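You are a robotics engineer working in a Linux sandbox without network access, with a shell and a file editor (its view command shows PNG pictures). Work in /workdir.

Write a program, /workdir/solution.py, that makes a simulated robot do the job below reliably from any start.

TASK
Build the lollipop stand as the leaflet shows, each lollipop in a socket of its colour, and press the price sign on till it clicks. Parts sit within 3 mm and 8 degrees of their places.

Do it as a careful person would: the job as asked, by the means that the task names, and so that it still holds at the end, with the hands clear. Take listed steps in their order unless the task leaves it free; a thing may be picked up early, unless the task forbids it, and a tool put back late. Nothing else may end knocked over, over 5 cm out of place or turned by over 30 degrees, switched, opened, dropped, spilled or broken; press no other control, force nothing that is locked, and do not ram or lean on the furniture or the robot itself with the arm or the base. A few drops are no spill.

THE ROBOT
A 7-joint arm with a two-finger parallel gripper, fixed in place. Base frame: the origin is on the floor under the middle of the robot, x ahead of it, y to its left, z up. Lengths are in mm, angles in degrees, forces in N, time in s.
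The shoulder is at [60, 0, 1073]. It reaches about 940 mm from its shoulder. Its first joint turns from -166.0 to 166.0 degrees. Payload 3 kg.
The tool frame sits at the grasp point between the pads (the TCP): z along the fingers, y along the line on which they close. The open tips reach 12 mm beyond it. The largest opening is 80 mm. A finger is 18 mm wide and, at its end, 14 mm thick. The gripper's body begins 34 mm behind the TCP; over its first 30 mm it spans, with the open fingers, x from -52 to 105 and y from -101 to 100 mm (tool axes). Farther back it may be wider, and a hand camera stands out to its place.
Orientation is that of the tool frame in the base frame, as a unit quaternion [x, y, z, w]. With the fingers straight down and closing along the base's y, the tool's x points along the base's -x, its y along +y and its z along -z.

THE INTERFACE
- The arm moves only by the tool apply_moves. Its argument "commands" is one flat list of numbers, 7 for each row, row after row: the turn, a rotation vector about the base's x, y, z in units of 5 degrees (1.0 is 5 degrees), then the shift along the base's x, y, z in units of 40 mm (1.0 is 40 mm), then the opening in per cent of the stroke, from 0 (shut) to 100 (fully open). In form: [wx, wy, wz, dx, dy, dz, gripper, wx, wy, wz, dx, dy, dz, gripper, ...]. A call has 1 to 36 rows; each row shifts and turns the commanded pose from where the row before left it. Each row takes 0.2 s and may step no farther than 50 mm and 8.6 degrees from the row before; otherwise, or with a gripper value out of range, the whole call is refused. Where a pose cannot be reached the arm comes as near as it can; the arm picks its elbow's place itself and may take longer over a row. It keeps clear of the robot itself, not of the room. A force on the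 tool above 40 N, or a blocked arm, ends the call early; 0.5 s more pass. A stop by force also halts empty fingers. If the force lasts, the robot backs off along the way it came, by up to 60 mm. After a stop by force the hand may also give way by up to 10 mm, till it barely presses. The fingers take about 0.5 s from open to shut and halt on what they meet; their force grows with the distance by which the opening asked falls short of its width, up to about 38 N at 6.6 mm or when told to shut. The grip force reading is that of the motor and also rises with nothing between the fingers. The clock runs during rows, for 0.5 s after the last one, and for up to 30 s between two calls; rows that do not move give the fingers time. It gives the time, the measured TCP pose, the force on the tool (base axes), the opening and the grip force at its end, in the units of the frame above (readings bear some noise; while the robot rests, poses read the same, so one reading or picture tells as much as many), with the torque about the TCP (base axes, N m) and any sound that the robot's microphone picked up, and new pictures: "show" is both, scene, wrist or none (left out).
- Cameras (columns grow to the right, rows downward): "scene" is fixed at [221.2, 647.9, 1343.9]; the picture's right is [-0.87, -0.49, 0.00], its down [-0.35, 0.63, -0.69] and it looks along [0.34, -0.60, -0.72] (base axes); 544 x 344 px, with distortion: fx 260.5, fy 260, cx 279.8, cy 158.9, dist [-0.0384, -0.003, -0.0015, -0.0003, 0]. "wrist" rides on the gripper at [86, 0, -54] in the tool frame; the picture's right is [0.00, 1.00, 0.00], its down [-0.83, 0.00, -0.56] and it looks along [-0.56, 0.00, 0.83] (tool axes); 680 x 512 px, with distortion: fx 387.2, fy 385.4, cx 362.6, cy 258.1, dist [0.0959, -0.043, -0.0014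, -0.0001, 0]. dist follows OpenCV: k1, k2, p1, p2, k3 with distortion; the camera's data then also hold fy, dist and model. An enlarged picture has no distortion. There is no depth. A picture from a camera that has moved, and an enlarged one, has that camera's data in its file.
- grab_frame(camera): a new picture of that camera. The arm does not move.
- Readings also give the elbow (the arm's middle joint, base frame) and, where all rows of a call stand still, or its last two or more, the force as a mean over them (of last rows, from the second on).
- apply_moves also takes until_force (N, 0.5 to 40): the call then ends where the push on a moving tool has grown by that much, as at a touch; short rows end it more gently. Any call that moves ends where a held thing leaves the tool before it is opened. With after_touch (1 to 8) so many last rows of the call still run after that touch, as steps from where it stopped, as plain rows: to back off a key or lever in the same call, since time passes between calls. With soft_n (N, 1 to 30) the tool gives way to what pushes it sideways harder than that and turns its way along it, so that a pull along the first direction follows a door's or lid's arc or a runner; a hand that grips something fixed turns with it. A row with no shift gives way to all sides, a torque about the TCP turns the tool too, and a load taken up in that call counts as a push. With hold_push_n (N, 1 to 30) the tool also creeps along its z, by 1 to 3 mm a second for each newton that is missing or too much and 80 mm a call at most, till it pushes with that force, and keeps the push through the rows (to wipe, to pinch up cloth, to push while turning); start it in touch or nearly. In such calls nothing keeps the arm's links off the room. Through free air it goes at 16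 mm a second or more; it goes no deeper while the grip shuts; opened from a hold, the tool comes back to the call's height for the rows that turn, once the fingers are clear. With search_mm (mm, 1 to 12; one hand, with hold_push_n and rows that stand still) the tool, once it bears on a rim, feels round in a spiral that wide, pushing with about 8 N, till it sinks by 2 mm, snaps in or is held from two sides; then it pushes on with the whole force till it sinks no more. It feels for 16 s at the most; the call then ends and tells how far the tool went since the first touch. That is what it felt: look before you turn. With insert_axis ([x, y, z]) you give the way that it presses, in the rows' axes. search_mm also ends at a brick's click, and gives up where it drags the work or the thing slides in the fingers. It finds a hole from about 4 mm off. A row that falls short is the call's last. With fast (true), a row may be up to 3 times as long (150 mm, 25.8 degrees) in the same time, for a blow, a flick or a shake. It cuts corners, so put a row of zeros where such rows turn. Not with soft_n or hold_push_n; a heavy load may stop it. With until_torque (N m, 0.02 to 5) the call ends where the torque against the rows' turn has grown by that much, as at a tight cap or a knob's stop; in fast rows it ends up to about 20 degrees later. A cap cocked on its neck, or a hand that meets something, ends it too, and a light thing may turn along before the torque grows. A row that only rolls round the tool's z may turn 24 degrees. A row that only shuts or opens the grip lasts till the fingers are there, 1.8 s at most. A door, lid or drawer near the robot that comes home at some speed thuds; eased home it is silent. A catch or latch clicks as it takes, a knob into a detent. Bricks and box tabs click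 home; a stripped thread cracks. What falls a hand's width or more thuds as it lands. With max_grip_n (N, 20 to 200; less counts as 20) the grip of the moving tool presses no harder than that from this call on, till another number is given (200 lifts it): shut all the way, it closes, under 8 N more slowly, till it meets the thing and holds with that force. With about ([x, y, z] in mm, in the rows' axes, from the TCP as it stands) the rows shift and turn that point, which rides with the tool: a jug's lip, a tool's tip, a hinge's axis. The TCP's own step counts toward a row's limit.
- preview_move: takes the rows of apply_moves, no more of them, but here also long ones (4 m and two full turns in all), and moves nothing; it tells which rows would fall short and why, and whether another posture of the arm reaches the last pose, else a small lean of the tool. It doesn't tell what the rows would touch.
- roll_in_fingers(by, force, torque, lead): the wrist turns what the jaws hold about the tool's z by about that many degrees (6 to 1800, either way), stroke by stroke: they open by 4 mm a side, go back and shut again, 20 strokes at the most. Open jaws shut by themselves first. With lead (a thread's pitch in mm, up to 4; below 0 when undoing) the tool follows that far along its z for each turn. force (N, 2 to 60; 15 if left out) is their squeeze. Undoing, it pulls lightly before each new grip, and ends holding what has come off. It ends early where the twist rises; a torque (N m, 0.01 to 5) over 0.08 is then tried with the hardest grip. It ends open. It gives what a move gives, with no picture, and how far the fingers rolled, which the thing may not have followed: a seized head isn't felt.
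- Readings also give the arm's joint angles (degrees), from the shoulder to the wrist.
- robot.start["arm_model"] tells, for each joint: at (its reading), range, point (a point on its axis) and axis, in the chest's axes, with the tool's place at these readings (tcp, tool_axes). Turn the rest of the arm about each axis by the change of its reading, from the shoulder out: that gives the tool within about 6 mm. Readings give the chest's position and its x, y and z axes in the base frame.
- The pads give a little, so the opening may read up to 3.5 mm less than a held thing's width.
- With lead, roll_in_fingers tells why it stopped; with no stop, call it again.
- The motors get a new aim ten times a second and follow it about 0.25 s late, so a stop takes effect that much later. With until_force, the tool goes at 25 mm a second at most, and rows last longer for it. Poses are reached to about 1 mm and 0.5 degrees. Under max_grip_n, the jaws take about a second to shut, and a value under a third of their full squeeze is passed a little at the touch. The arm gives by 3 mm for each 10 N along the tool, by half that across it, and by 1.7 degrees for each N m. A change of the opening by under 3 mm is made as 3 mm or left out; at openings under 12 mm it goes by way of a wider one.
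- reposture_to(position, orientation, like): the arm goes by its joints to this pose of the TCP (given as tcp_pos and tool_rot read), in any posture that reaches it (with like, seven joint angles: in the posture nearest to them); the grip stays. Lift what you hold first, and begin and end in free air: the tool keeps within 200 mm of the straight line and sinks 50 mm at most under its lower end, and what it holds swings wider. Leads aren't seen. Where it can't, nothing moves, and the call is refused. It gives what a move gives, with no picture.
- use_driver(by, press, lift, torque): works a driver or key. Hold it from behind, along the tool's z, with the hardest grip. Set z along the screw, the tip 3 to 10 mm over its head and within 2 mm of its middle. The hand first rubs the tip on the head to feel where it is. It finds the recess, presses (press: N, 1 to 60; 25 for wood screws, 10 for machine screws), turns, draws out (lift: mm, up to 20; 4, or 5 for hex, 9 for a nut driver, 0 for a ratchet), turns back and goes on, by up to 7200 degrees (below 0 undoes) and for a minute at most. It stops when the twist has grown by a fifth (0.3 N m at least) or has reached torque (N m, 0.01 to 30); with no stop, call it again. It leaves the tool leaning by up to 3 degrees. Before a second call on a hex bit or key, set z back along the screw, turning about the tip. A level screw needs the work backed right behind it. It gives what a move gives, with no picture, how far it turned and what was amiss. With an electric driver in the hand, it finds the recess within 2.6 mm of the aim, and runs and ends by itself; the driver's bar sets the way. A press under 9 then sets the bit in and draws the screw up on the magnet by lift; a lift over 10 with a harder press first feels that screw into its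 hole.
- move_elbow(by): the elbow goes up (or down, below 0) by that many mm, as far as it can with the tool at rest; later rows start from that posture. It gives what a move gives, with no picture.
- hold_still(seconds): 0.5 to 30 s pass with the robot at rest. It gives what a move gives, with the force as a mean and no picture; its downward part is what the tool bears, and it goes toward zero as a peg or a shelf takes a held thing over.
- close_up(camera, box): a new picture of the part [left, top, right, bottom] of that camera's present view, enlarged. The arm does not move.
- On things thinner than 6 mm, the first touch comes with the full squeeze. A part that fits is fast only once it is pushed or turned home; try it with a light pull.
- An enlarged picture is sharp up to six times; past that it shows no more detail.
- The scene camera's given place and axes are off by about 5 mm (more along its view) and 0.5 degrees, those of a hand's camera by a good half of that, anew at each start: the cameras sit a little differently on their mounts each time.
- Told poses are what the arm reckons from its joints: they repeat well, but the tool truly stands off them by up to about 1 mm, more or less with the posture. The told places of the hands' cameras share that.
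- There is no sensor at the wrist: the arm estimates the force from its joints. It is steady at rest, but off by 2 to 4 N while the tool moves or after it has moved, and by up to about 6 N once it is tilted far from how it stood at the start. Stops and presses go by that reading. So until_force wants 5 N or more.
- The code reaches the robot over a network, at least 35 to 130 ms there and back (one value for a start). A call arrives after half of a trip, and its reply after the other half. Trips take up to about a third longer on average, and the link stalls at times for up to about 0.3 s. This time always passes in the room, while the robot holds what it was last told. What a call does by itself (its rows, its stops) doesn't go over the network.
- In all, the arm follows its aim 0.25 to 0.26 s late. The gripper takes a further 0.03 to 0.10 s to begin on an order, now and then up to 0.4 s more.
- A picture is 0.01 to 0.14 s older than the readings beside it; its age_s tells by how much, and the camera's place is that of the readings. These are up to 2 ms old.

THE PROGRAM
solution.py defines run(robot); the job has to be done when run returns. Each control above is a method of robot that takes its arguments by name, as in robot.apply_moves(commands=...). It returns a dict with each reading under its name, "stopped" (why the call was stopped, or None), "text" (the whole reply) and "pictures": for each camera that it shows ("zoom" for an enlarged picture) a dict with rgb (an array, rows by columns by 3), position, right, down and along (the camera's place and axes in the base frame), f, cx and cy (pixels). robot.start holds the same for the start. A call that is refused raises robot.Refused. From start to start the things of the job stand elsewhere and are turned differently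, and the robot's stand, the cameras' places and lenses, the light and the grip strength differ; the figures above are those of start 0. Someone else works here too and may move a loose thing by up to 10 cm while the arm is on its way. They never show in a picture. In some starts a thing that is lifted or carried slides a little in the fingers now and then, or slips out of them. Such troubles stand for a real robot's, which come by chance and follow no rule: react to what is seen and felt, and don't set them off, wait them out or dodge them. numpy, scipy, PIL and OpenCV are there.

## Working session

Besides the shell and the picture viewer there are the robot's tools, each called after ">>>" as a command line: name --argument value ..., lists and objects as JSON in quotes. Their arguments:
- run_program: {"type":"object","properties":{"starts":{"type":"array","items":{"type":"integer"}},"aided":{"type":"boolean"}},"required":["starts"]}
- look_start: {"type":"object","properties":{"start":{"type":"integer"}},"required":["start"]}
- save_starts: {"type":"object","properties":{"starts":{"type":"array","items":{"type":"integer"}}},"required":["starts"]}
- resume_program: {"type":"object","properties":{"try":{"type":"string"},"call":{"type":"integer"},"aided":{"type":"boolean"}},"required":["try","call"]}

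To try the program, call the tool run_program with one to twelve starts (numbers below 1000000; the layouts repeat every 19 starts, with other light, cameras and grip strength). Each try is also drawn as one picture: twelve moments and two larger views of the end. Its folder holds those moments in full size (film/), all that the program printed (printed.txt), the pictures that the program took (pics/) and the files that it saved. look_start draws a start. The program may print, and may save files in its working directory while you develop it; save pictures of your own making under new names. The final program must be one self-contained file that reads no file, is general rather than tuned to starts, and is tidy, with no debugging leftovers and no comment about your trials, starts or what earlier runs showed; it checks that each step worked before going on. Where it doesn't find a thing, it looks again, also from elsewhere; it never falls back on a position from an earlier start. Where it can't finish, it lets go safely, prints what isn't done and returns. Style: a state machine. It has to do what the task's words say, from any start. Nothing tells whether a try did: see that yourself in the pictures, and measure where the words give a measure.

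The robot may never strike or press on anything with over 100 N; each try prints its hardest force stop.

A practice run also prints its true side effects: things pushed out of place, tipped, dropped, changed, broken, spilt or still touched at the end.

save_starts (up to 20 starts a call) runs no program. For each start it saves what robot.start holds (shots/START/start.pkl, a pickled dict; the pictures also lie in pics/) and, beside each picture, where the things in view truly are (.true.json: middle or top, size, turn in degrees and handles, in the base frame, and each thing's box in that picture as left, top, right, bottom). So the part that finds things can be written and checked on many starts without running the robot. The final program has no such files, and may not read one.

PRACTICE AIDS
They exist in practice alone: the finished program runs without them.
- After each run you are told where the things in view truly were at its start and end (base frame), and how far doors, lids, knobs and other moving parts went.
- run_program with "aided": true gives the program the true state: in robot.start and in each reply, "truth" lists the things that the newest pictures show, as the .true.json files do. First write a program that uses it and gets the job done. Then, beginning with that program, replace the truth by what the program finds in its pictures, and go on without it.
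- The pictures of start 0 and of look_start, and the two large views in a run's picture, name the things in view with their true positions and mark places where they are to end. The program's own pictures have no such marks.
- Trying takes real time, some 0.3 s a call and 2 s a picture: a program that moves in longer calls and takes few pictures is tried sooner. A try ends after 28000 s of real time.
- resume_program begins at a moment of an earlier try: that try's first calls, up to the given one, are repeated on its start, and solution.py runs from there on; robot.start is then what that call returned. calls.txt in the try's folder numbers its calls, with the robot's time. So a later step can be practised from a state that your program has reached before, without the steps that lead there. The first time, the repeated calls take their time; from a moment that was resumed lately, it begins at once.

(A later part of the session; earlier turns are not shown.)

```bash
cd /workdir && cat src/30_vision.py src/40_kinds.py
```

```text
# ---------------------------------------------------------------------------- vision

Fit = namedtuple("Fit", "pose score seen")  # score: share of the seen edges that matched
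NO_FIT = Fit(None, 0.0, 0)
# One row per edge sample: where it is, the direction in which the picture measures it, the
# noise of that, the length of a step along it, and the result of View.edges_along.
Evidence = namedtuple("Evidence", "points across noise step places quality")
STEPS = np.arange(-24, 25)
TRIALS = np.vstack([np.zeros(6), np.random.default_rng(0).normal(size=(2000, 6))])


def camera_pose(picture):
    axes = np.column_stack([picture["right"], picture["down"], picture["along"]])
    return frame(Rotation.from_matrix(axes).as_matrix(), picture["position"])


NOMINAL_MOUNT = twist(np.array([86.55, 0.37, -54.5, -26.78, -26.78, 87.09]))


def colour_shares(rgb):
    """How much each pixel is of each of the COLOURS, from 0 to 1."""
    hsv = cv2.cvtColor(rgb / 255, cv2.COLOR_RGB2HSV)
    hue, saturation, value = hsv[..., :1], hsv[..., 1:2], hsv[..., 2:]
    middle, tolerance, least, most = np.float32(list(COLOURS.values())).T
    inside = np.minimum((tolerance - np.abs(wrap(hue - middle))) / 4,
                        np.minimum(saturation - least, most - saturation) / 0.12)
    return np.clip(np.minimum(inside, (value - 0.05) / 0.04) + 0.5, 0, 1)


class View:
    """A picture of the wrist camera, with the camera's pose and what hides its sight."""

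    def __init__(self, picture, pose, blockers=()):
        self.rgb = np.float32(picture["rgb"])
        self.pose = pose
        self.blockers = list(blockers)
        self.focal = np.array([picture["f"], picture.get("fy", picture["f"])])
        self.centre = np.array([picture["cx"], picture["cy"]])
        self.distortion = np.array(picture.get("dist", np.zeros(5)), float)
        self.size = np.array(self.rgb.shape[1::-1])

    def project(self, points):
        """Pixels of points, and the pixels per mm there."""
        local = apply(inv(self.pose), np.atleast_2d(points))
        depth = np.maximum(local[:, 2], 1)
        x, y = np.clip(local[:, :2].T / depth, -1.3, 1.3)
        k1, k2, p1, p2, k3 = self.distortion
        r2 = x * x + y * y
        radial = 1 + r2 * (k1 + r2 * (k2 + r2 * k3))
        bent = np.column_stack([x * radial + 2 * p1 * x * y + p2 * (r2 + 2 * x * x),
                                y * radial + 2 * p2 * x * y + p1 * (r2 + 2 * y * y)])
        return bent * self.focal + self.centre, self.focal[0] / depth

    def shows(self, pixels, border=4):
        return ((pixels > border) & (pixels < self.size - 1 - border)).all(1)

    def box_round(self, point, zoom):
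        """The box of pixels for an enlarged picture of a point."""
        half = self.size / zoom / 2
        middle = np.clip(self.project(point)[0][0], half, self.size - half)
        return (*middle - half, *middle + half)

    def rays(self, pixels):
        bent = (np.reshape(pixels, (-1, 1, 2)) - self.centre) / self.focal
        flat = cv2.undistortPoints(bent, np.eye(3), self.distortion)[:, 0]
        return np.column_stack([flat, np.ones(len(flat))]) @ self.pose[:3, :3].T

    def at_height(self, pixels, height):
        rays = self.rays(pixels)
        drop = (self.pose[2, 3] - height) / np.maximum(-rays[:, 2:], 1e-3)
        return self.pose[:3, 3] + rays * drop

    def hidden(self, points, blockers=()):
        hidden = np.zeros(len(points), bool)
        for shape, pose in self.blockers + list(blockers):
            own = inv(pose)
            eye, local = apply(own, self.pose[:3, 3]), apply(own, points)
            miss = norm(np.cross(unit(local - eye), shape.middle - eye), axis=1)
            near = np.flatnonzero(~hidden & (miss < shape.radius + 1))
            if len(near):
                hidden[near] = shape.hides(local[near], eye, 0.8)
        return hidden

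    def patches(self, colour):
        """The outlines of the picture's patches of a colour, in pixels."""
        if not hasattr(self, "shares"):
            self.shares = colour_shares(cv2.GaussianBlur(self.rgb, (0, 0), 0.7))
        mask = np.uint8(self.shares[..., list(COLOURS).index(colour)] > 0.5)
        outlines = cv2.findContours(mask, cv2.RETR_EXTERNAL, cv2.CHAIN_APPROX_SIMPLE)[0]
        return [np.float64(cv2.convexHull(o)[:, 0]) for o in outlines if cv2.contourArea(o) > 8]

    def spots(self, colour, height, least, most):
        """Middles, at a height, of the patches whose width in mm lies within the limits."""
        found = []
        for outline in self.patches(colour):
            moments = cv2.moments(np.float32(outline))
            pixel = np.array([moments["m10"], moments["m01"]]) / moments["m00"]
            point = self.at_height(pixel, height)[0]
            width = (2 * np.sqrt(moments["m00"] / np.pi) + 1) / self.project(point)[1][0]
            if least < width < most:
                found.append(point)
        return np.reshape(found, (-1, 3))

    def visible_edges(self, shape, pose, blockers):
        """The shape's edge samples that the picture should show, about 3 pixels apart."""
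        eye = apply(inv(pose), self.pose[:3, 3])
        chosen, colours = shape.edges_seen_from(eye)
        points = apply(pose, shape.points[chosen])
        pixels, scale = self.project(points)
        slant = norm(np.cross(unit(shape.points[chosen] - eye), shape.tangents[chosen]), axis=1)
        keep = self.shows(pixels) & (shape.rank[chosen] < shape.spacing[chosen] * scale * slant / 3)
        keep[keep] = ~shape.hides(shape.points[chosen[keep]], eye, -0.1, shape.piece[chosen[keep]])
        if blockers is not None:
            keep[keep] = ~self.hidden(points[keep], blockers)
        return chosen[keep], colours[keep]

    def edges_along(self, pixels, normals, colours, step):
        """For each step along each normal: the exact place of an edge there, in steps,
        and its quality from 0 (no edge, or not of that colour) to 1."""
        line = pixels[:, None] + step * STEPS[:, None] * normals[:, None]
        aside = normals[:, None, ::-1] * [1.2, -1.2]
        profile = sum(cv2.remap(self.rgb, np.float32(line + k * aside), None, cv2.INTER_LINEAR,
                                borderMode=cv2.BORDER_REPLICATE) for k in (-2, -1, 0, 1, 2)) / 5
        blur = max(0.7, 1 / step)
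        change = norm(gaussian_filter1d(profile, blur, axis=1, order=1), axis=2) * blur * 2.5
        contrast = change / (gaussian_filter1d(profile.mean(2), 3, axis=1) + 20)
        before, after = np.roll(change, 1, 1), np.roll(change, -1, 1)
        side = int(np.ceil(2.5 / step))
        peak = (change >= before) & (change > after) & (np.abs(STEPS) <= STEPS[-1] - side)
        grain = np.clip(2.5 * np.median(contrast), 0.015, 0.06)
        quality = peak * (0.7 * contrast ** 2 / (contrast ** 2 + grain ** 2)
                          + 0.3 * np.minimum(contrast / 0.15, 1))
        tinted = np.flatnonzero(colours >= 0)
        if len(tinted):
            share = colour_shares(profile[tinted])[np.arange(len(tinted)), :, colours[tinted]]
            border = np.roll(share, side, 1) - np.roll(share, -side, 1)
            quality[tinted] *= np.clip(1.5 * border, 0.25, 1)
        return STEPS + peak * (before - after) / (2 * (before - 2 * change + after) - 1e-9), quality

    def compare(self, shape, pose, edges, reach):
        """The picture's edges up to about twice `reach` mm to either side of the shape's."""
        chosen, colours = edges
        points = apply(pose, shape.points[chosen])
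        tangents = shape.tangents[chosen] @ pose[:3, :3].T
        outward = (shape.face_a[chosen] + shape.face_b[chosen]) @ pose[:3, :3].T
        across = unit(np.cross(points - self.pose[:3, 3], tangents))
        across *= np.where((across * outward).sum(1) < 0, -1, 1)[:, None]
        pixels = self.project(points)[0]
        normals = unit(self.project(points + 0.1 * tangents)[0] - pixels)[:, ::-1] * [1, -1]
        scale = ((self.project(points + 0.1 * across)[0] - pixels) * normals).sum(1) * 10
        normals, scale = normals * np.sign(scale)[:, None], np.abs(scale) + 1e-6
        step = max(0.5, reach * scale.mean() / 10)
        places, quality = self.edges_along(pixels, normals, colours, step)
        return Evidence(points, across, np.hypot(0.2, 1 / scale), step / scale, places, quality)


def vote(evidence, slopes, trials):
    """The trial offset that lays the most edge samples on edges of the picture."""
    smeared = np.max([np.roll(evidence.quality, k, 1) * (1 - 0.05 * k * k) for k in range(-3, 4)], 0)
    columns = np.clip(np.rint(trials @ (slopes.T / evidence.step)), STEPS[0], STEPS[-1]) - STEPS[0]
    support = smeared[np.arange(len(slopes)), columns.astype(int)].mean(1)
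    return trials[np.argmax(support - 0.002 * np.square(TRIALS).sum(1))]


def nearest_edges(evidence, reach):
    """Each sample's gap in mm to its likeliest edge, and that edge's quality."""
    gaps = evidence.places * evidence.step[:, None]
    width = np.maximum(reach, 1.5 * evidence.noise)[:, None]
    best = np.argmax(evidence.quality * np.exp(-0.5 * (gaps / width) ** 2), 1)
    rows = np.arange(len(best))
    return gaps[rows, best], evidence.quality[rows, best]


def align(shape, guess, views, spread, blockers=(), pivot=None):
    """Fits a shape to the views: coarsely by votes, then finely by least squares.

    `spread` is how far the guess may be off along and about the axes of the pivot, which
    by default are the base's axes at the shape's origin.
    """
    pivot = shift(*guess[:3, 3]) if pivot is None else pivot
    spread = np.array(spread, float)
    lever = shape.radius + norm(apply(guess, shape.middle) - pivot[:3, 3])
    widest = np.hypot(spread[:3].max(), 0.7 * lever * np.radians(spread[3:].max()))
    pose, offset = guess, np.zeros(6)
    for stage, share in enumerate((1, 0.45, 0.25, 0.15, 0.1, 0.05, 0, 0)):
        reach = max(share * widest, 0.3)
        if stage in (0, 1, 2, 5):
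            seen = [(view, view.visible_edges(shape, pose, blockers)) for view in views]
            seen = [(view, edges) for view, edges in seen if len(edges[0]) > 5]
        if not seen:
            return NO_FIT
        found = zip(*(view.compare(shape, pose, edges, reach) for view, edges in seen))
        evidence = Evidence(*map(np.concatenate, found))
        arms = np.cross(evidence.points - apply(pivot, offset[:3]), evidence.across)
        slopes = np.hstack([evidence.across @ pivot[:3, :3], np.radians(arms @ pivot[:3, :3])])
        if stage < 2:
            offset += vote(evidence, slopes, TRIALS * spread * share)
        else:
            gaps, quality = nearest_edges(evidence, reach)
            noise = evidence.noise
            weights = quality / noise ** 2 / (1 + (gaps / np.maximum(reach, noise)) ** 2) ** 2
            offset += np.linalg.solve(np.diag(spread ** -2) + slopes.T * weights @ slopes,
                                      slopes.T @ (weights * gaps) - offset / spread ** 2)
        pose = pivot @ twist(offset) @ inv(pivot) @ guess
    return Fit(pose, np.mean(quality * np.exp(-0.5 * (gaps / noise) ** 2)), len(gaps))


def best_of(fits):
    return max(fits, key=lambda fit: fit.score, default=NO_FIT)


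# ---------------------------------------------------------------------------- the kit

def hand(direction, tilt):
    """Fingers down, then tilted towards a heading; the camera is on the side behind."""
    return turn("z", direction) @ turn("y", 180 - tilt)


def foot_guesses(view, table):
    return [shift(x, y, table) for x, y, _ in view.spots("blue", table + 12, 100, 150)]


def block_guesses(view, table):
    guesses = []
    for outline in view.patches("wood") + view.patches("warm wood"):
        corners = view.at_height(outline, table + BLOCK_TOP)[:, :2]
        (x, y), (width, length), angle = cv2.minAreaRect(np.float32(corners))
        if 110 < min(width, length) < 190 and 170 < max(width, length) < 270:
            guesses.append(shift(x, y, table) @ turn("z", angle + 90 * (width > length)))
    return guesses


def wheel_guesses(sockets, view, height):
    """Poses that put two neighbouring sockets on spots, and most of the others too."""
    spots = {colour: view.spots(colour, height + 17, 8, 28)[:, :2] for colour, _ in sockets}
    (first, first_place), (second, second_place) = sockets[:2]
    side = (second_place - first_place)[:2, 3]
    rated = []
    for a, b in itertools.product(spots[first], spots[second]):
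        if abs(norm(b - a) - norm(side)) < 9:
            pose = shift(*a, height) @ turn("z", heading(b - a) - heading(side)) @ inv(first_place)
            misses = [norm(spots[c] - (pose @ place)[:2, 3], axis=1).min() for c, place in sockets]
            rated.append((np.minimum(misses, 20).mean(), pose))
    return [pose for miss, pose in sorted(rated, key=lambda r: r[0])[:3] if miss < 14]


def spacer_guesses(view, table):
    spots = view.spots("blue", table + 20, 24, 66)
    standing = [turn("z", yaw) for yaw in (0, 30, 60)]
    lying = [turn("z", yaw) @ shift(-22.5, 0, 14) @ turn("y", 90) for yaw in range(0, 180, 30)]
    return [shift(x, y, table) @ rest for x, y, _ in spots for rest in standing + lying]


def sign_guesses(view, table):
    return [shift(x, y, table) @ turn("z", yaw) @ SIGN_LYING
            for x, y, _ in view.spots("orange", table + 20, 22, 62) for yaw in range(0, 360, 24)]


def lying_lollipop_guesses(colour, view, height):
    return [shift(x, y, height + 13) @ turn("z", yaw) @ turn("y", 81.5)
            for x, y, _ in view.spots(colour, height + 13, 14, 38) for yaw in range(0, 360, 20)]


def wheel_grasps(sockets, tilts, skews):
    """By a socket, with the fingers pointing at the hub."""
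    return [place @ shift(z=22.5) @ hand(180 + skew, tilt)
            for _, place in sockets for tilt in tilts for skew in skews]


def top_grasps(height, tilts, step, back=0):
    return [shift(z=height) @ hand(direction, tilt) @ shift(z=-back)
            for tilt in tilts for direction in range(0, 360, step)]


def sign_grasps(tilts, out, rolls=(0,)):
    """By the sides of the cap, from either face; unrolled, the camera is away from the plate."""
    return [turn("z", face) @ shift(0, out, 18) @ hand(-90, tilt) @ turn("z", roll)
            for face in (0, 180) for tilt in tilts for roll in rolls]


@dataclass(eq=False)
class Kind:
    """What things of one kind look like, and how they are handled."""

    name: str
    shape: Shape
    outline: Shape  # Only the edges that can be told from afar.
    guesses: object  # Gives the poses worth trying, for a view and a support's height.
    width: int = 0  # Of the fingers on it,
    opening: int = 0  # and beside it.
    grasps: list = None  # Tool poses in its frame, in tiers of falling preference: to mount it,
    lifts: list = None  # and to move it about on the table.
    turns: list = None  # The turns that leave it the same.
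    flavour: str = None  # A lollipop's colour.


QUARTERS = [turn("z", angle) for angle in range(0, 360, 90)]


def wheel_kind(name, radius, sockets, tilts):
    shape = wheel_shape(radius, sockets)
    grasps = [wheel_grasps(sockets, tilts, (0,)), wheel_grasps(sockets, tilts, (-25, 25))]
    return Kind(name, shape, shape, partial(wheel_guesses, sockets), 14, 34, grasps, grasps,
                QUARTERS)


def lollipop_kind(colour):
    grasps = [top_grasps(0, tilts, 15) for tilts in ((0,), (12,), (-12, 24))]
    grasps.append(top_grasps(0, (36, 46, 56), 15, back=8))
    lifts = [top_grasps(0, (-82, -62, 62, 82), 15, back=4)]
    return Kind(colour + " lollipop", lollipop_shape(ANY, ANY), lollipop_shape(colour, BULK),
                partial(lying_lollipop_guesses, colour), 25, 36, grasps, lifts,
                [turn("z", angle) for angle in range(0, 360, 15)], colour)


def spacer_kind():
    shape = Shape([(square([(14, 0), (14, 45)]), "blue")])
    tiers = [(46, (0,)), (44, (-15, 15)), (42, (-30, 30)), (40, (-42, 42)), (38, (-55, 55))]
    grasps = [top_grasps(height, tilts, 90) for height, tilts in tiers]
    lifts = grasps + [top_grasps(22, (-90, -70, 70, 90), 90, back=6)]
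    return Kind("spacer", shape, shape, spacer_guesses, 28, 46, grasps, lifts, QUARTERS)


def sign_kind():
    shape = sign_shape()
    grasps = [sign_grasps((72,), 5), sign_grasps((62,), 4) + sign_grasps((80,), 9)]
    lifts = [sign_grasps(tilts, 6, (0, 180)) for tilts in ((103,), (88, 118), (73, 133))]
    return Kind("price sign", shape, shape, sign_guesses, 32, 50, grasps, lifts, QUARTERS)


def block_kind():
    shape = Shape([(box((-72, 72), (-108, 108), (0, BLOCK_TOP)), "wood")])
    return Kind("block", shape, shape, block_guesses)


FOOT = Kind("foot", foot_shape(ANY), foot_shape(BULK), foot_guesses, 14, 36,
            lifts=[top_grasps(POLE_TOP - 18, (tilt,), 90) for tilt in (0, 12, 24)])
BLOCK = block_kind()
LARGE_WHEEL = wheel_kind("large wheel", 82, LARGE_SOCKETS, (12, 22, 30))
SMALL_WHEEL = wheel_kind("small wheel", 48, SMALL_SOCKETS, (33,))
SPACER = spacer_kind()
SIGN = sign_kind()
LOLLIPOPS = {colour: lollipop_kind(colour) for colour in ("red", "green", "yellow")}
TIP = tip_shape()
KINDS = [FOOT, BLOCK, *LOLLIPOPS.values(), LARGE_WHEEL, SMALL_WHEEL, SPACER, SIGN]


class Slot:
    """A part's place on its host. The part goes in by `depth`; `slide` is the most of that
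    which it is left to go by itself because the hand can't follow."""

    def __init__(self, kind, host, seat, depth, slide=0):
        self.kind, self.host, self.seat, self.depth, self.slide = kind, host, seat, depth, slide


def on_pole(kind, height, slide=0):
    return [Slot(kind, FOOT, shift(z=height), POLE_TOP - height, slide)]


def in_sockets(wheel, sockets):
    return [Slot(LOLLIPOPS[colour], wheel, place @ shift(z=SOCKET_FLOOR + STICK),
                 SOCKET_TOP - SOCKET_FLOOR) for colour, place in sockets]


LEAFLET = [
    on_pole(LARGE_WHEEL, LARGE_SEAT),
    in_sockets(LARGE_WHEEL, LARGE_SOCKETS),
    on_pole(SPACER, SPACER_SEAT, slide=90),
    on_pole(SMALL_WHEEL, SMALL_SEAT),
    in_sockets(SMALL_WHEEL, SMALL_SOCKETS),
    on_pole(SIGN, SIGN_SEAT, slide=12),
]
```

```bash
cd /workdir && cat src/45_scene.py src/50_plan.py
```

```text
# ---------------------------------------------------------------------------- the scene

FOUND = 0.55  # The least score of a fit that is believed,
THERE = 0.42  # of one that confirms a thing where it was expected,
SURE = 0.66  # and of one that needs no second opinion.
SHOULDER = np.array([60.0, 0.0, 0.0])  # On the floor under the shoulder.


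def flat(slide, spin):
    """The spread of a thing that may have slid and spun on its support."""
    return (slide, slide, 0.7, 0.2, 0.2, spin)


def bearing(point):
    return heading(point - SHOULDER)


def span(points):
    return norm((points - SHOULDER)[..., :2], axis=-1)


class Thing:
    def __init__(self, kind, pose, slot=None):
        self.kind, self.pose = kind, pose
        self.slot = slot  # The slot of the stand that it fills.
        self.moves = 0  # How often it was moved about on the table.

    @property
    def middle(self):
        return apply(self.pose, self.kind.shape.middle)

    @property
    def cloud(self):
        return apply(self.pose, self.kind.shape.cloud)


def triangulate(first, second):
    """The places of the corner features that two views share."""
    sift = cv2.SIFT_create(3000, contrastThreshold=0.012)
    (keys_a, marks_a), (keys_b, marks_b) = (
        sift.detectAndCompute(np.uint8(view.rgb.mean(2)), None) for view in (first, second))
    pairs = cv2.BFMatcher().knnMatch(marks_a, marks_b, 2) if min(len(keys_a), len(keys_b)) > 2 else []
    matches = [best for best, next_best in pairs if best.distance < 0.85 * next_best.distance]
    if not matches:
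        return np.zeros((0, 3))
    rays_a = unit(first.rays([keys_a[match.queryIdx].pt for match in matches]))
    rays_b = unit(second.rays([keys_b[match.trainIdx].pt for match in matches]))
    baseline = (second.pose - first.pose)[:3, 3]
    normals = np.cross(rays_a, rays_b)
    ranges = (np.cross(baseline, rays_b) * normals).sum(1) / (np.square(normals).sum(1) + 1e-12)
    sound = (np.abs(unit(normals) @ baseline) < 3) & (ranges > 200)
    return (first.pose[:3, 3] + ranges[:, None] * rays_a)[sound]


def board_through(points, table):
    """A grid of points over the steep board that most of the points lie on, if there is one."""
    if len(points) < 40:
        return None
    triples = points[np.random.default_rng(0).integers(len(points), size=(500, 3))]
    normals = unit(np.cross(triples[:, 1] - triples[:, 0], triples[:, 2] - triples[:, 0]))
    steep = norm(normals[:, :2], axis=1) > 0.7
    on_plane = (np.abs((points - triples[:, :1]) @ normals[..., None])[..., 0] < 4) & steep[:, None]
    points = points[on_plane[on_plane.sum(1).argmax()]]
    if len(points) < 40:
        return None
    middle = points.mean(0)
    normal = np.linalg.svd(points - middle, full_matrices=False)[2][2]
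    across = unit(np.cross(UP, normal))
    slope = unit(UP - normal * normal[2])
    sideways = np.sort((points - middle) @ across)
    sideways = max(np.split(sideways, np.flatnonzero(np.diff(sideways) > 90) + 1), key=len)
    columns = np.arange(sideways[0] - 45, sideways[-1] + 45, 12)
    rows = np.arange(table - middle[2], points[:, 2].max() + 30 - middle[2], 10) / slope[2]
    return (middle + columns[:, None, None] * across + rows[:, None] * slope).reshape(-1, 3)


class Scene:
    """What is known of the table and the things on it."""

    def __init__(self):
        self.table = None
        self.things = []
        self.clutter = np.zeros((0, 3))  # Points on the leaflet and on whatever else stands near.
        self.stand_in_doubt = True
        self.last_loss = None  # Where the thing that was lost last had been.
        self.ground = None  # The sides of a polygon that is known to lie on the table.

    def one(self, kind):
        return next((thing for thing in self.things if thing.kind is kind), None)

    def loose(self, kind):
        return [thing for thing in self.things if thing.kind is kind and not thing.slot]

    def stand(self):
        return [thing for thing in self.things if thing.kind is FOOT or thing.slot]

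    def seat(self, slot):
        return self.one(slot.host).pose @ slot.seat

    def open_slots(self):
        """The unfilled slots of the leaflet's first unfinished step."""
        filled = [thing.slot for thing in self.things]
        steps = ([slot for slot in step if slot not in filled] for step in LEAFLET)
        return next(filter(None, steps), [])

    def twin(self):
        twin = copy.copy(self)
        twin.things = [copy.copy(thing) for thing in self.things]
        return twin

    def foresee(self, kind):
        """A copy of the scene as it will be when it is a kind's turn."""
        future = self.twin()
        while (slot := future.open_slots()[0]).kind is not kind:
            if not future.loose(slot.kind):
                future.things.append(Thing(slot.kind, None))
            thing = future.loose(slot.kind)[0]
            thing.slot, thing.pose = slot, future.seat(slot)
        return future

    def move(self, thing, pose):
        """Gives a thing a new pose; what it bears goes along."""
        motion = pose @ inv(thing.pose)
        riders = [t for t in self.things if t.slot and t.slot.host is thing.kind]
        if thing.kind is BLOCK:
            riders = [t for kind in LOLLIPOPS.values() for t in self.loose(kind) if lean(t.pose) < 20]
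        for rider in riders:
            self.move(rider, motion @ rider.pose)
        thing.pose = pose

    def blockers(self, *apart):
        return [(thing.kind.shape, thing.pose) for thing in self.things if thing not in apart]

    def obstacles(self, *apart):
        return np.vstack([self.clutter] + [t.cloud for t in self.things if t not in apart])

    def measure_table(self, views):
        """The table's height, from the one at which the views agree on the foot's disc."""
        fits = [align(FOOT.outline, shift(x, y, height), views, (8, 8, 14, 0.1, 0.1, 0.1))
                for height in range(500, 1000, 25) for view in views
                for x, y, _ in view.spots("blue", height + 12, 118, 132)]
        fit = best_of([fit for fit in fits if fit.seen > 80])
        if fit.score > FOUND:
            self.table = fit.pose[2, 3]

    def search(self, kind, views, height, apart=()):
        """The best fit of a kind of thing that rests at a height anywhere in the views."""
        shape = kind.shape if kind.flavour else kind.outline
        blockers = self.blockers(*apart)
        fits = []
        for view in views:
            for guess in kind.guesses(view, height):
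                if span(guess[:3, 3]) < 1100:
                    fits.append(align(shape, guess, [view], flat(5, 10), blockers))
        likeliest = sorted((f for f in fits if f.seen > 25), key=lambda fit: -fit.score)[:6]
        return best_of([align(shape, fit.pose, views, flat(2, 3), blockers) for fit in likeliest])

    def missing(self):
        """The kinds of which fewer are known than the job needs."""
        needed = [FOOT, BLOCK] + [slot.kind for step in LEAFLET for slot in step]
        count = Counter(needed) - Counter(thing.kind for thing in self.things)
        return [kind for kind in KINDS if count[kind]]

    def lose(self, thing):
        self.things.remove(thing)
        self.last_loss = np.append(thing.middle[:2], self.table)

    def add(self, kind, pose):
        self.things.append(Thing(kind, pose))
        self.clutter = self.clutter[cKDTree(self.things[-1].cloud).query(self.clutter)[0] > 15]

    def find(self, kind, views):
        """Adds what the views show of a missing kind; tells whether one is known now."""
        if self.last_loss is not None:
            self.find_on_stand(kind, views)
        if kind.flavour:
            self.find_in_block(kind, views)
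        if kind in self.missing():
            fit = self.search(kind, views, self.table)
            if fit.score > FOUND and all(distance(fit.pose, t.pose) > 15 for t in self.things):
                self.add(kind, fit.pose)
        return self.one(kind) is not None

    def find_on_stand(self, kind, views):
        """A part that was lost on its way in may have dropped into its slot."""
        for slot, spin in itertools.product(self.open_slots(), QUARTERS[:2]):
            if slot.kind is kind and kind in self.missing():
                thing = Thing(kind, self.seat(slot) @ spin, slot)
                if self.seated(thing, views, SURE):
                    self.things.append(thing)

    def find_in_block(self, kind, views):
        block = self.one(BLOCK)
        for view in views if block else []:
            for x, y, _ in view.spots(kind.flavour, self.table + BALL_IN_BLOCK + 3, 13, 38):
                guess = shift(x, y, self.table + BALL_IN_BLOCK)
                in_block = (np.abs((inv(block.pose) @ guess)[:2, 3]) < (68, 104)).all()
                if in_block and all(distance(guess, thing.pose) > 20 for thing in self.things):
                    fit = align(kind.outline, guess, views, flat(4, 0.1), self.blockers())
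                    if fit.score > FOUND:
                        self.add(kind, fit.pose)

    def free_hole(self, lollipop):
        """A slot for a lollipop in the block's empty hole that has the most room."""
        slots = [Slot(lollipop.kind, BLOCK, shift(x, y, BALL_IN_BLOCK), 18) for x, y in HOLES]
        points = self.obstacles(lollipop, self.one(BLOCK))
        return max(slots, key=lambda slot: norm(points - self.seat(slot)[:3, 3], axis=1).min())

    def anchor(self):
        """The part by which the stand is followed."""
        wheel = self.one(LARGE_WHEEL)
        return wheel if wheel and wheel.slot else self.one(FOOT)

    def relocate(self, thing, pose):
        """Takes a new pose from a picture. A stand or block that was moved moves as a whole."""
        motion = pose @ inv(thing.pose)
        if close(thing.pose, pose, 6, 5):
            thing.pose = upright(pose) if thing.kind is FOOT else pose
        elif thing is self.anchor():
            self.move(self.one(FOOT), motion @ self.one(FOOT).pose)
        else:
            self.move(thing, pose)

    def fit(self, thing, views, spread, shape=None):
        shape = shape or (thing.kind.outline if lean(thing.pose) < 20 else thing.kind.shape)
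        return align(shape, thing.pose, views, spread, self.blockers(thing))

    def refit(self, thing, views, spread, shape=None):
        """Fits a thing anew near its known pose; tells whether it is there."""
        fit = self.fit(thing, views, spread, shape)
        if fit.score > THERE and fit.seen > 15:
            self.relocate(thing, fit.pose)
        return fit.score > THERE and fit.seen > 15

    def find_again(self, thing, views):
        """Looks all over the views for a thing that was moved."""
        apart = self.stand() if thing is self.anchor() else [thing]
        fit = self.search(thing.kind, views, self.table + LARGE_SEAT * bool(thing.slot), apart=apart)
        if fit.score > FOUND:
            self.relocate(thing, fit.pose)
        return fit.score > FOUND

    def refresh(self, view, *apart):
        """Brings what a view shows up to date; tells whether all was about where it had been."""
        calm = True
        for thing in sorted(self.things, key=lambda t: t.kind is not BLOCK):
            if thing in apart or thing in self.stand() and thing is not self.anchor():
                continue
            middle, before = thing.middle[None], thing.pose
            if not view.shows(view.project(middle)[0], 20)[0] or norm(middle - view.pose[:3, 3]) > 560:
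                continue
            fit = self.fit(thing, [view], flat(3.5, 2.5))
            if fit.seen < 0.45 * len(view.visible_edges(thing.kind.outline, thing.pose, None)[0]) or fit.seen < 16:
                continue
            if fit.score > THERE:
                self.relocate(thing, fit.pose)
            elif thing is self.anchor():
                self.stand_in_doubt, calm = True, False
            elif thing.kind.flavour or not self.find_again(thing, [view]):
                self.lose(thing)
                calm = False
            calm &= close(before, thing.pose, 10, 8)
        return calm

    def settle_stand(self, views):
        """Takes the table's height and the pole's turn from close views of the bare foot."""
        foot = self.one(FOOT)
        if self.anchor() is foot:
            disc = align(FOOT.outline, foot.pose, views[::2], (3, 3, 4, 0.02, 0.02, 0.02), self.blockers(foot))
            if disc.score < FOUND:
                return False
            place = shift(*disc.pose[:3, 3])
            pole = best_of(align(FOOT.shape, place @ turn("z", yaw), views[1::2], (1.5, 1.5, 1, 0.05, 0.05, 8))
                           for yaw in range(0, 90, 10))
            if pole.score < 0.5:
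                return False
            pose = align(FOOT.shape, place @ turn("z", heading(pole.pose[:, 0])), views,
                         (1, 1, 1, 0.02, 0.02, 1), self.blockers(foot)).pose
            for thing in self.things:
                thing.pose = shift(z=pose[2, 3] - self.table) @ thing.pose
            foot.pose, self.table = pose, pose[2, 3]
        self.stand_in_doubt = False
        return True

    def seated(self, thing, views, least=THERE):
        """Whether the views show a part in its slot. Lollipops lean a little in theirs."""
        seat = frame(thing.pose[:3, :3], self.seat(thing.slot)[:3, 3])
        spread = (3.5, 3.5, 1, 0.1, 0.1, 0.1) if thing.kind.flavour else (1.5, 1.5, 2, 0.2, 0.2, 2)
        fit = align(thing.kind.outline, seat, views, spread, self.blockers(thing))
        if fit.score < least or fit.seen < 15 or distance(fit.pose, seat) > 8:
            return False
        thing.pose = fit.pose
        return True

    def find_clutter(self, pairs):
        """Maps the leaflet and other things that rise from the table; tells whether the
        leaflet was among them."""
        points = np.vstack([triangulate(*pair) for pair in pairs])
        points = points[np.abs(points[:, 2] - self.table - 215) < 200]
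        points = points[cKDTree(self.obstacles()).query(points)[0] > 30]
        near = norm(points[:, :2] - self.one(FOOT).pose[:2, 3], axis=1) < 650
        board = board_through(points[near], self.table)
        if board is None:
            return False
        crowded = cKDTree(points).query_ball_point(points, 30, return_length=True) > 4
        self.clutter = np.vstack([board, points[crowded]])
        return True

    def mark_ground(self):
        """The table reaches at least as far as the things on it."""
        points = self.obstacles()
        self.ground = ConvexHull(points[points[:, 2] < self.table + 8, :2]).equations

    def inset(self, points):
        """How far points lie inside the known part of the table."""
        return -(points[:, :2] @ self.ground[:, :2].T + self.ground[:, 2]).max(1)

    def grid(self, inset):
        """Points on the known part of the table, that far inside it."""
        points = np.mgrid[-900:1000:12, -900:900:12, 0:1].reshape(3, -1).T + self.table * UP
< truncated lines 322-408 >
...self, scene, *apart):
        self.table = scene.table
        points = scene.obstacles(*apart)
        points = points[np.argsort(-points[:, 2])]
        tops = points[np.unique(points[:, :2] // 4, axis=0, return_index=True)[1]]
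        columns = tops[:, None] - np.arange(0, 450, 8)[:, None] * UP
        self.points = columns[columns[..., 2] > self.table]
        self.tree = cKDTree(self.points)

    def gap(self, shape, pose):
        """A shape's distance from the obstacles."""
        gaps = [SIGHT]
        for planes, middle, radius in shape.hulls:
            near = self.tree.query_ball_point(apply(pose, middle), radius + SIGHT)
            if near:
                local = apply(inv(pose), self.points[near])
                gaps.append((local @ planes[:, :3].T + planes[:, 3]).max(1).min())
        return min(gaps)

    def arm_gap(self, tool, balls, opening):
        """The distance of the hand and the forearm from obstacles and table. The table's
        height is known so well that a gap to it counts double."""
        shape = gripper(round(opening))
        to_balls = np.minimum(self.tree.query(balls)[0], balls[:, 2] - self.table) - FOREARM[:, 2]
        to_table = apply(tool, shape.cloud)[:, 2].min() - self.table
        return min(self.gap(shape, tool), to_balls.min(), 2 * to_table)


def perch(pose, table):
    """The pose straight above another from which the arm travels."""
    return shift(z=max(table + TRAVEL - pose[2, 3], 0)) @ pose


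def suits(tool):
    """Whether the fingers close on a level line and don't point upwards."""
    return abs(tool[2, 1]) < 0.14 and tool[2, 2] < -0.12


def between(start, end, count):
    """Evenly spaced poses on the straight way from one pose to another."""
    spin = rotation_between(start, end)
    return [frame(twist(np.r_[0, 0, 0, share * spin])[:3, :3] @ start[:3, :3],
                  (start + share * (end - start))[:3, 3]) for share in np.linspace(0, 1, count)]


def thinned(points, merit, spacing):
    """The points by falling merit, without those that lie near a better one."""
    kept = []
    for point in points[np.argsort(-merit)]:
        if not kept or norm(kept - point, axis=1).min() > spacing:
            kept.append(point)
    return kept


# A thing's way to a place, which is a slot of the stand or, with no slot, on the table.
Move = namedtuple("Move", "cost thing grasp place slot", defaults=(None,) * 4)
NO_MOVE = Move(np.inf)


def cheapest(moves):
    return min(moves, key=lambda move: move.cost, default=NO_MOVE)


class Planner:
    """Chooses moves, viewpoints and routes that the arm reaches with room to spare."""

    def __init__(self, kinematics, scene):
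        self.kinematics, self.scene = kinematics, scene
        self.tried = []  # Tool poses at which taking or placing didn't work.

    def costs(self, poses, room, opening):
        """What it costs to come straight down to each pose; infinite if it can't be done."""
        poses = np.array(poses)
        _, firsts, copies = np.unique(poses.round(1) + 0.0, True, True, axis=0)
        poses = poses[firsts]
        joints, strain = self.kinematics.inverse(poses)
        above, strain_above = self.kinematics.inverse(np.array([perch(p, room.table) for p in poses]))
        costs = np.where(np.abs(joints - above).max(1) < 75, strain + strain_above / 2, np.inf)
        bodies = self.kinematics.bodies(joints)
        for i in np.flatnonzero(np.isfinite(costs)):
            gap = room.arm_gap(*bodies[i], opening)
            costs[i] += 40 / gap - 40 / SIGHT if gap > 3 else np.inf
        for pose in self.tried:
            apart = (poses - pose)[:, :3] / (0.6, 0.6, 0.6, 25)
            costs += 2 * (norm(apart, axis=(1, 2)) < 1)
        return costs[copies.ravel()]

    def placing_costs(self, moves, room):
        """The costs of the moves' ends, with more where the camera can't see a stick go in."""
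        kind = moves[0].thing.kind
        tools = np.array([move.place @ move.grasp for move in moves])
        costs = self.costs(tools, room, kind.opening)
        if kind.flavour:
            tips = [apply(move.place, -STICK * UP) for move in moves]
            sights = np.linspace((tools @ NOMINAL_MOUNT)[:, :3, 3], tips, 14)[:-3] + 26 * UP
            costs += 4 * (room.tree.query(sights)[0].min(0) < 9)
        return costs

    def transfer(self, thing, tiers, places, extras=0):
        """The cheapest way to take a thing to one of the places, which may cost extra."""
        room, opening = Room(self.scene, thing), thing.kind.opening
        extras = np.broadcast_to(extras, len(places))
        best = NO_MOVE
        for rank, tier in enumerate(tiers):
            grasps = [grasp for grasp in tier if suits(thing.pose @ grasp)]
            if grasps and best.cost > 2 * rank + 3 + extras.min():
                picks = self.costs([thing.pose @ grasp for grasp in grasps], room, opening)
                moves = [Move(2 * rank + pick + extra, thing, grasp, place)
                         for pick, grasp in zip(picks, grasps) if pick < np.inf
                         for place, extra in zip(places, extras) if suits(place @ grasp)]
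                if moves:
                    puts = self.placing_costs(moves, room)
                    rated = [move._replace(cost=move.cost + put) for move, put in zip(moves, puts)]
                    best = cheapest([best] + rated)
        return best

    def places(self, slot):
        """The poses in which a part can be let go in a slot."""
        return [shift(z=slot.slide) @ self.scene.seat(slot) @ spin for spin in slot.kind.turns]

    def mounting(self, slot):
        """The cheapest way to fill a slot; of like parts, the nearest that is easy to take."""
        best = NO_MOVE
        loose = self.scene.loose(slot.kind)
        for thing in sorted(loose, key=lambda thing: (lean(thing.pose) > 20, span(thing.middle))):
            if best.cost > 4:
                best = cheapest([best, self.transfer(thing, slot.kind.grasps, self.places(slot))])
        return best._replace(slot=slot)

    def placing(self, move, grip):
        """The cheapest way to end a move with the thing sitting in the hand as it does."""
        places = self.places(move.slot) if move.slot else [move.place]
        moves = [move._replace(grasp=inv(grip), place=place) for place in places]
        costs = self.placing_costs(moves, Room(self.scene, move.thing))
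        return moves[costs.argmin()]._replace(cost=costs.min())

    def lowest(self, goal, most, held):
        """The least height above a pose, up to `most`, to which the hand can come down."""
        room, shape = Room(self.scene, held), gripper(held.kind.opening)
        return next((h + 1 for h in range(most, -1, -1) if room.gap(shape, shift(z=h) @ goal) < 2.5), 0)

    def parking(self, thing):
        """A move to a spot on the table from which a thing is easy to mount in its turn."""
        scene, kind = self.scene, thing.kind
        future = scene.foresee(kind)
        room, later = Room(scene, thing), Room(future, future.things[scene.things.index(thing)])
        spots = scene.grid(0.7 * kind.shape.radius)
        merit = (2 * np.minimum(scene.gaps(spots, thing) - kind.shape.radius, 25)
                 + np.minimum(later.tree.query(spots + 60 * UP)[0], 130) - np.abs(span(spots) - 580) / 4)
        resting = shift(*-thing.middle[:2], -thing.cloud[:, 2].min()) @ thing.pose
        places = [shift(*spot) @ turn("z", yaw) @ resting
                  for spot in thinned(spots, merit, 30)[:16] for yaw in range(0, 360, 30)]
        places = [place for place in places if scene.inset(apply(place, kind.shape.cloud)).min() > -5
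                  and min(room.gap(kind.shape, place), later.gap(kind.shape, place)) > 10]
        grasps = next(filter(None, ([g for g in tier if suits(resting @ g)] for tier in kind.grasps)), [])
        if thing.moves >= 3 or not places or not grasps:
            return NO_MOVE
        picks = self.costs([place @ grasp for place in places for grasp in grasps], later, kind.opening)
        picks = picks.reshape(len(places), -1).min(1)
        good = [i for i in np.argsort(picks)[:40] if picks[i] < 6]
        return self.transfer(thing, kind.lifts, [places[i] for i in good], picks[good]) if good else NO_MOVE

    def shifting(self, places):
        """A move of the stand, just above the table, to the first place that can be reached."""
        foot = self.scene.one(FOOT)
        if foot.moves >= 5 or any(t.slot and t.slot.host is SMALL_WHEEL for t in self.scene.things):
            return NO_MOVE
        room = Room(self.scene, foot)
        for place, grasps in itertools.product(places, FOOT.lifts):
            way = between(foot.pose, place, 5)
            costs = self.costs([pose @ grasp for grasp in grasps for pose in way], room, FOOT.opening)
            costs = costs.reshape(len(grasps), -1).max(1)
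            if costs.min() < 7:
                return Move(costs.min(), foot, grasps[costs.argmin()], place)
        return NO_MOVE

    def sites(self):
        """Poses near the stand to which it could go straight, best first: with room for
        its wheel and with the far sockets in reach."""
        stand = self.scene.stand()
        pose = self.scene.one(FOOT).pose
        spots = np.vstack([pose[:3, 3], self.scene.grid(55)])
        spots = spots[norm(spots - spots[0], axis=1) < 130]
        gaps = self.scene.gaps(np.linspace(spots[0], spots, 8), *stand)
        flaws = (np.maximum(span(spots) - 675, 0) + 8 * np.maximum(94 - gaps[-1], 0)
                 + np.maximum(120 - gaps[-1], 0) / 2 + norm(spots - spots[0], axis=1) / 8)
        free = gaps.min(0) > min(gaps[0, 0] - 2, 90)
        return [shift(*spot - spots[0]) @ pose for spot in thinned(spots[free], -flaws[free], 22)]

    def better_site(self):
        """A move of the stand, if its wheel lacks room or it can come much nearer."""
        foot, site = self.scene.one(FOOT), self.sites()[0]
        room = Room(self.scene, self.scene.one(LARGE_WHEEL), foot)
        cramped = room.gap(LARGE_WHEEL.shape, foot.pose @ shift(z=LARGE_SEAT)) < 3
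        far = span(foot.middle) > max(698, span(site[:3, 3]) + 25)
        return self.shifting([site] if cramped or far else [])

    def making_way(self, thing):
        """A move of the stand that lets the hand get at a thing."""
        def frees(site):
            trial = self.scene.twin()
            trial.move(trial.one(FOOT), site)
            room = Room(trial, trial.things[self.scene.things.index(thing)])
            return self.costs(picks, room, thing.kind.opening).min() < 7

        picks = [thing.pose @ g for tier in thing.kind.lifts for g in tier if suits(thing.pose @ g)]
        if not picks or frees(self.scene.one(FOOT).pose):
            return NO_MOVE
        return self.shifting(itertools.islice(filter(frees, self.sites()[:30]), 2))

    def better_turn(self, slots):
        """A turn of the stand that brings the farthest of the slots nearer."""
        def farthest(angle):
            return max(span((wheel.pose @ turn("z", angle) @ slot.seat)[:3, 3]) for slot in slots)

        foot, wheel = self.scene.one(FOOT), self.scene.one(LARGE_WHEEL)
        angles = sorted(range(-150, 151, 30), key=lambda angle: farthest(angle) + abs(angle) / 3)
        return self.shifting([foot.pose @ turn("z", angle) for angle in angles
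                              if slots[0].host is LARGE_WHEEL and farthest(angle) < farthest(0) - 20])

    def preparations(self):
        """Moves that make room before any lollipops stand in the way."""
        scene = self.scene
        if len(scene.stand()) <= 2:
            yield self.better_site()
        if len(scene.stand()) == 2:
            for kind in (SPACER, SMALL_WHEEL, SIGN):
                future = scene.foresee(kind)
                if Planner(self.kinematics, future).mounting(future.open_slots()[0]).cost > EASY:
                    yield self.parking(scene.one(kind))
                    yield self.making_way(scene.one(kind))

    def options(self):
        """The moves that lead on, best first. Far sockets are filled before near ones."""
        yield from self.preparations()
        slots = sorted(self.scene.open_slots(), key=lambda slot: -span(self.scene.seat(slot)[:3, 3]))
        awkward = []
        for slot in slots:
            move = self.mounting(slot)
            if move.cost < EASY:
                yield move
            awkward.append(move)
        for thing in dict.fromkeys(t for slot in slots for t in self.scene.loose(slot.kind)):
            if slots[0].host is FOOT or lean(thing.pose) > 20:
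                yield self.parking(thing)
                yield self.making_way(thing)
        yield self.better_turn(slots)
        yield from awkward

    def next_move(self):
        return next((move for move in self.options() if move.cost < np.inf), None)

    def viewpoint(self, point, aside=0):
        """A pose at travelling height from which the camera looks down at a point, with the
        hand turned aside from the arm's line by about that angle; None if there is none."""
        poses, extras = [], []
        for swing, tilt in itertools.product((0, -25, 25, -50, 50), (-10, 0, 10, 20, 30)):
            camera = hand(bearing(point) + aside + swing, tilt) @ NOMINAL_MOUNT
            ray = camera[:3, :3] @ [0, -0.2, 1]
            drop = self.scene.table + TRAVEL + camera[2, 3] - point[2]
            poses.append(shift(*point + ray * drop / ray[2]) @ frame(camera[:3, :3], 0) @ inv(NOMINAL_MOUNT))
            extras.append(abs(swing) / 25 + abs(tilt) / 15)
        costs = self.costs(poses, Room(self.scene), 80) + extras
        return poses[costs.argmin()] if costs.min() < np.inf else None

    def route(self, joints, goal, opening, held, grip):
        """The poses by which the arm, going by its joints, gets to a goal with the most room.
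        `grip` is the held thing's pose in the tool frame."""
        def drawn_in(pose, rise):
            inward = level(bearing(pose[:3, 3])) * min(560 - span(pose[:3, 3]), 0)
            return shift(*inward + rise * UP) @ pose

        def width(stops):
            postures, strain = self.kinematics.inverse(np.array(stops))
            way = np.linspace(np.vstack([joints, postures[:-1]]), postures, 12)[1:-1].reshape(-1, 7)
            bodies = self.kinematics.bodies(way)
            gaps = [room.arm_gap(tool, balls, opening) for tool, balls in bodies]
            gaps += [room.gap(held.kind.shape, tool @ grip) for tool, _ in bodies if held]
            return min(gaps) if np.isfinite(strain).all() else -np.inf

        room = Room(self.scene, held)
        start = self.kinematics.forward(joints[None])[0][0]
        routes = [[goal]] + [[drawn_in(end, rise) for end in ends] + [goal] for rise in (40, 110)
                             for ends in ([start], [goal], [start, goal])]
        return next((stops for stops in routes if width(stops) > 18), None) or max(routes, key=width)
```

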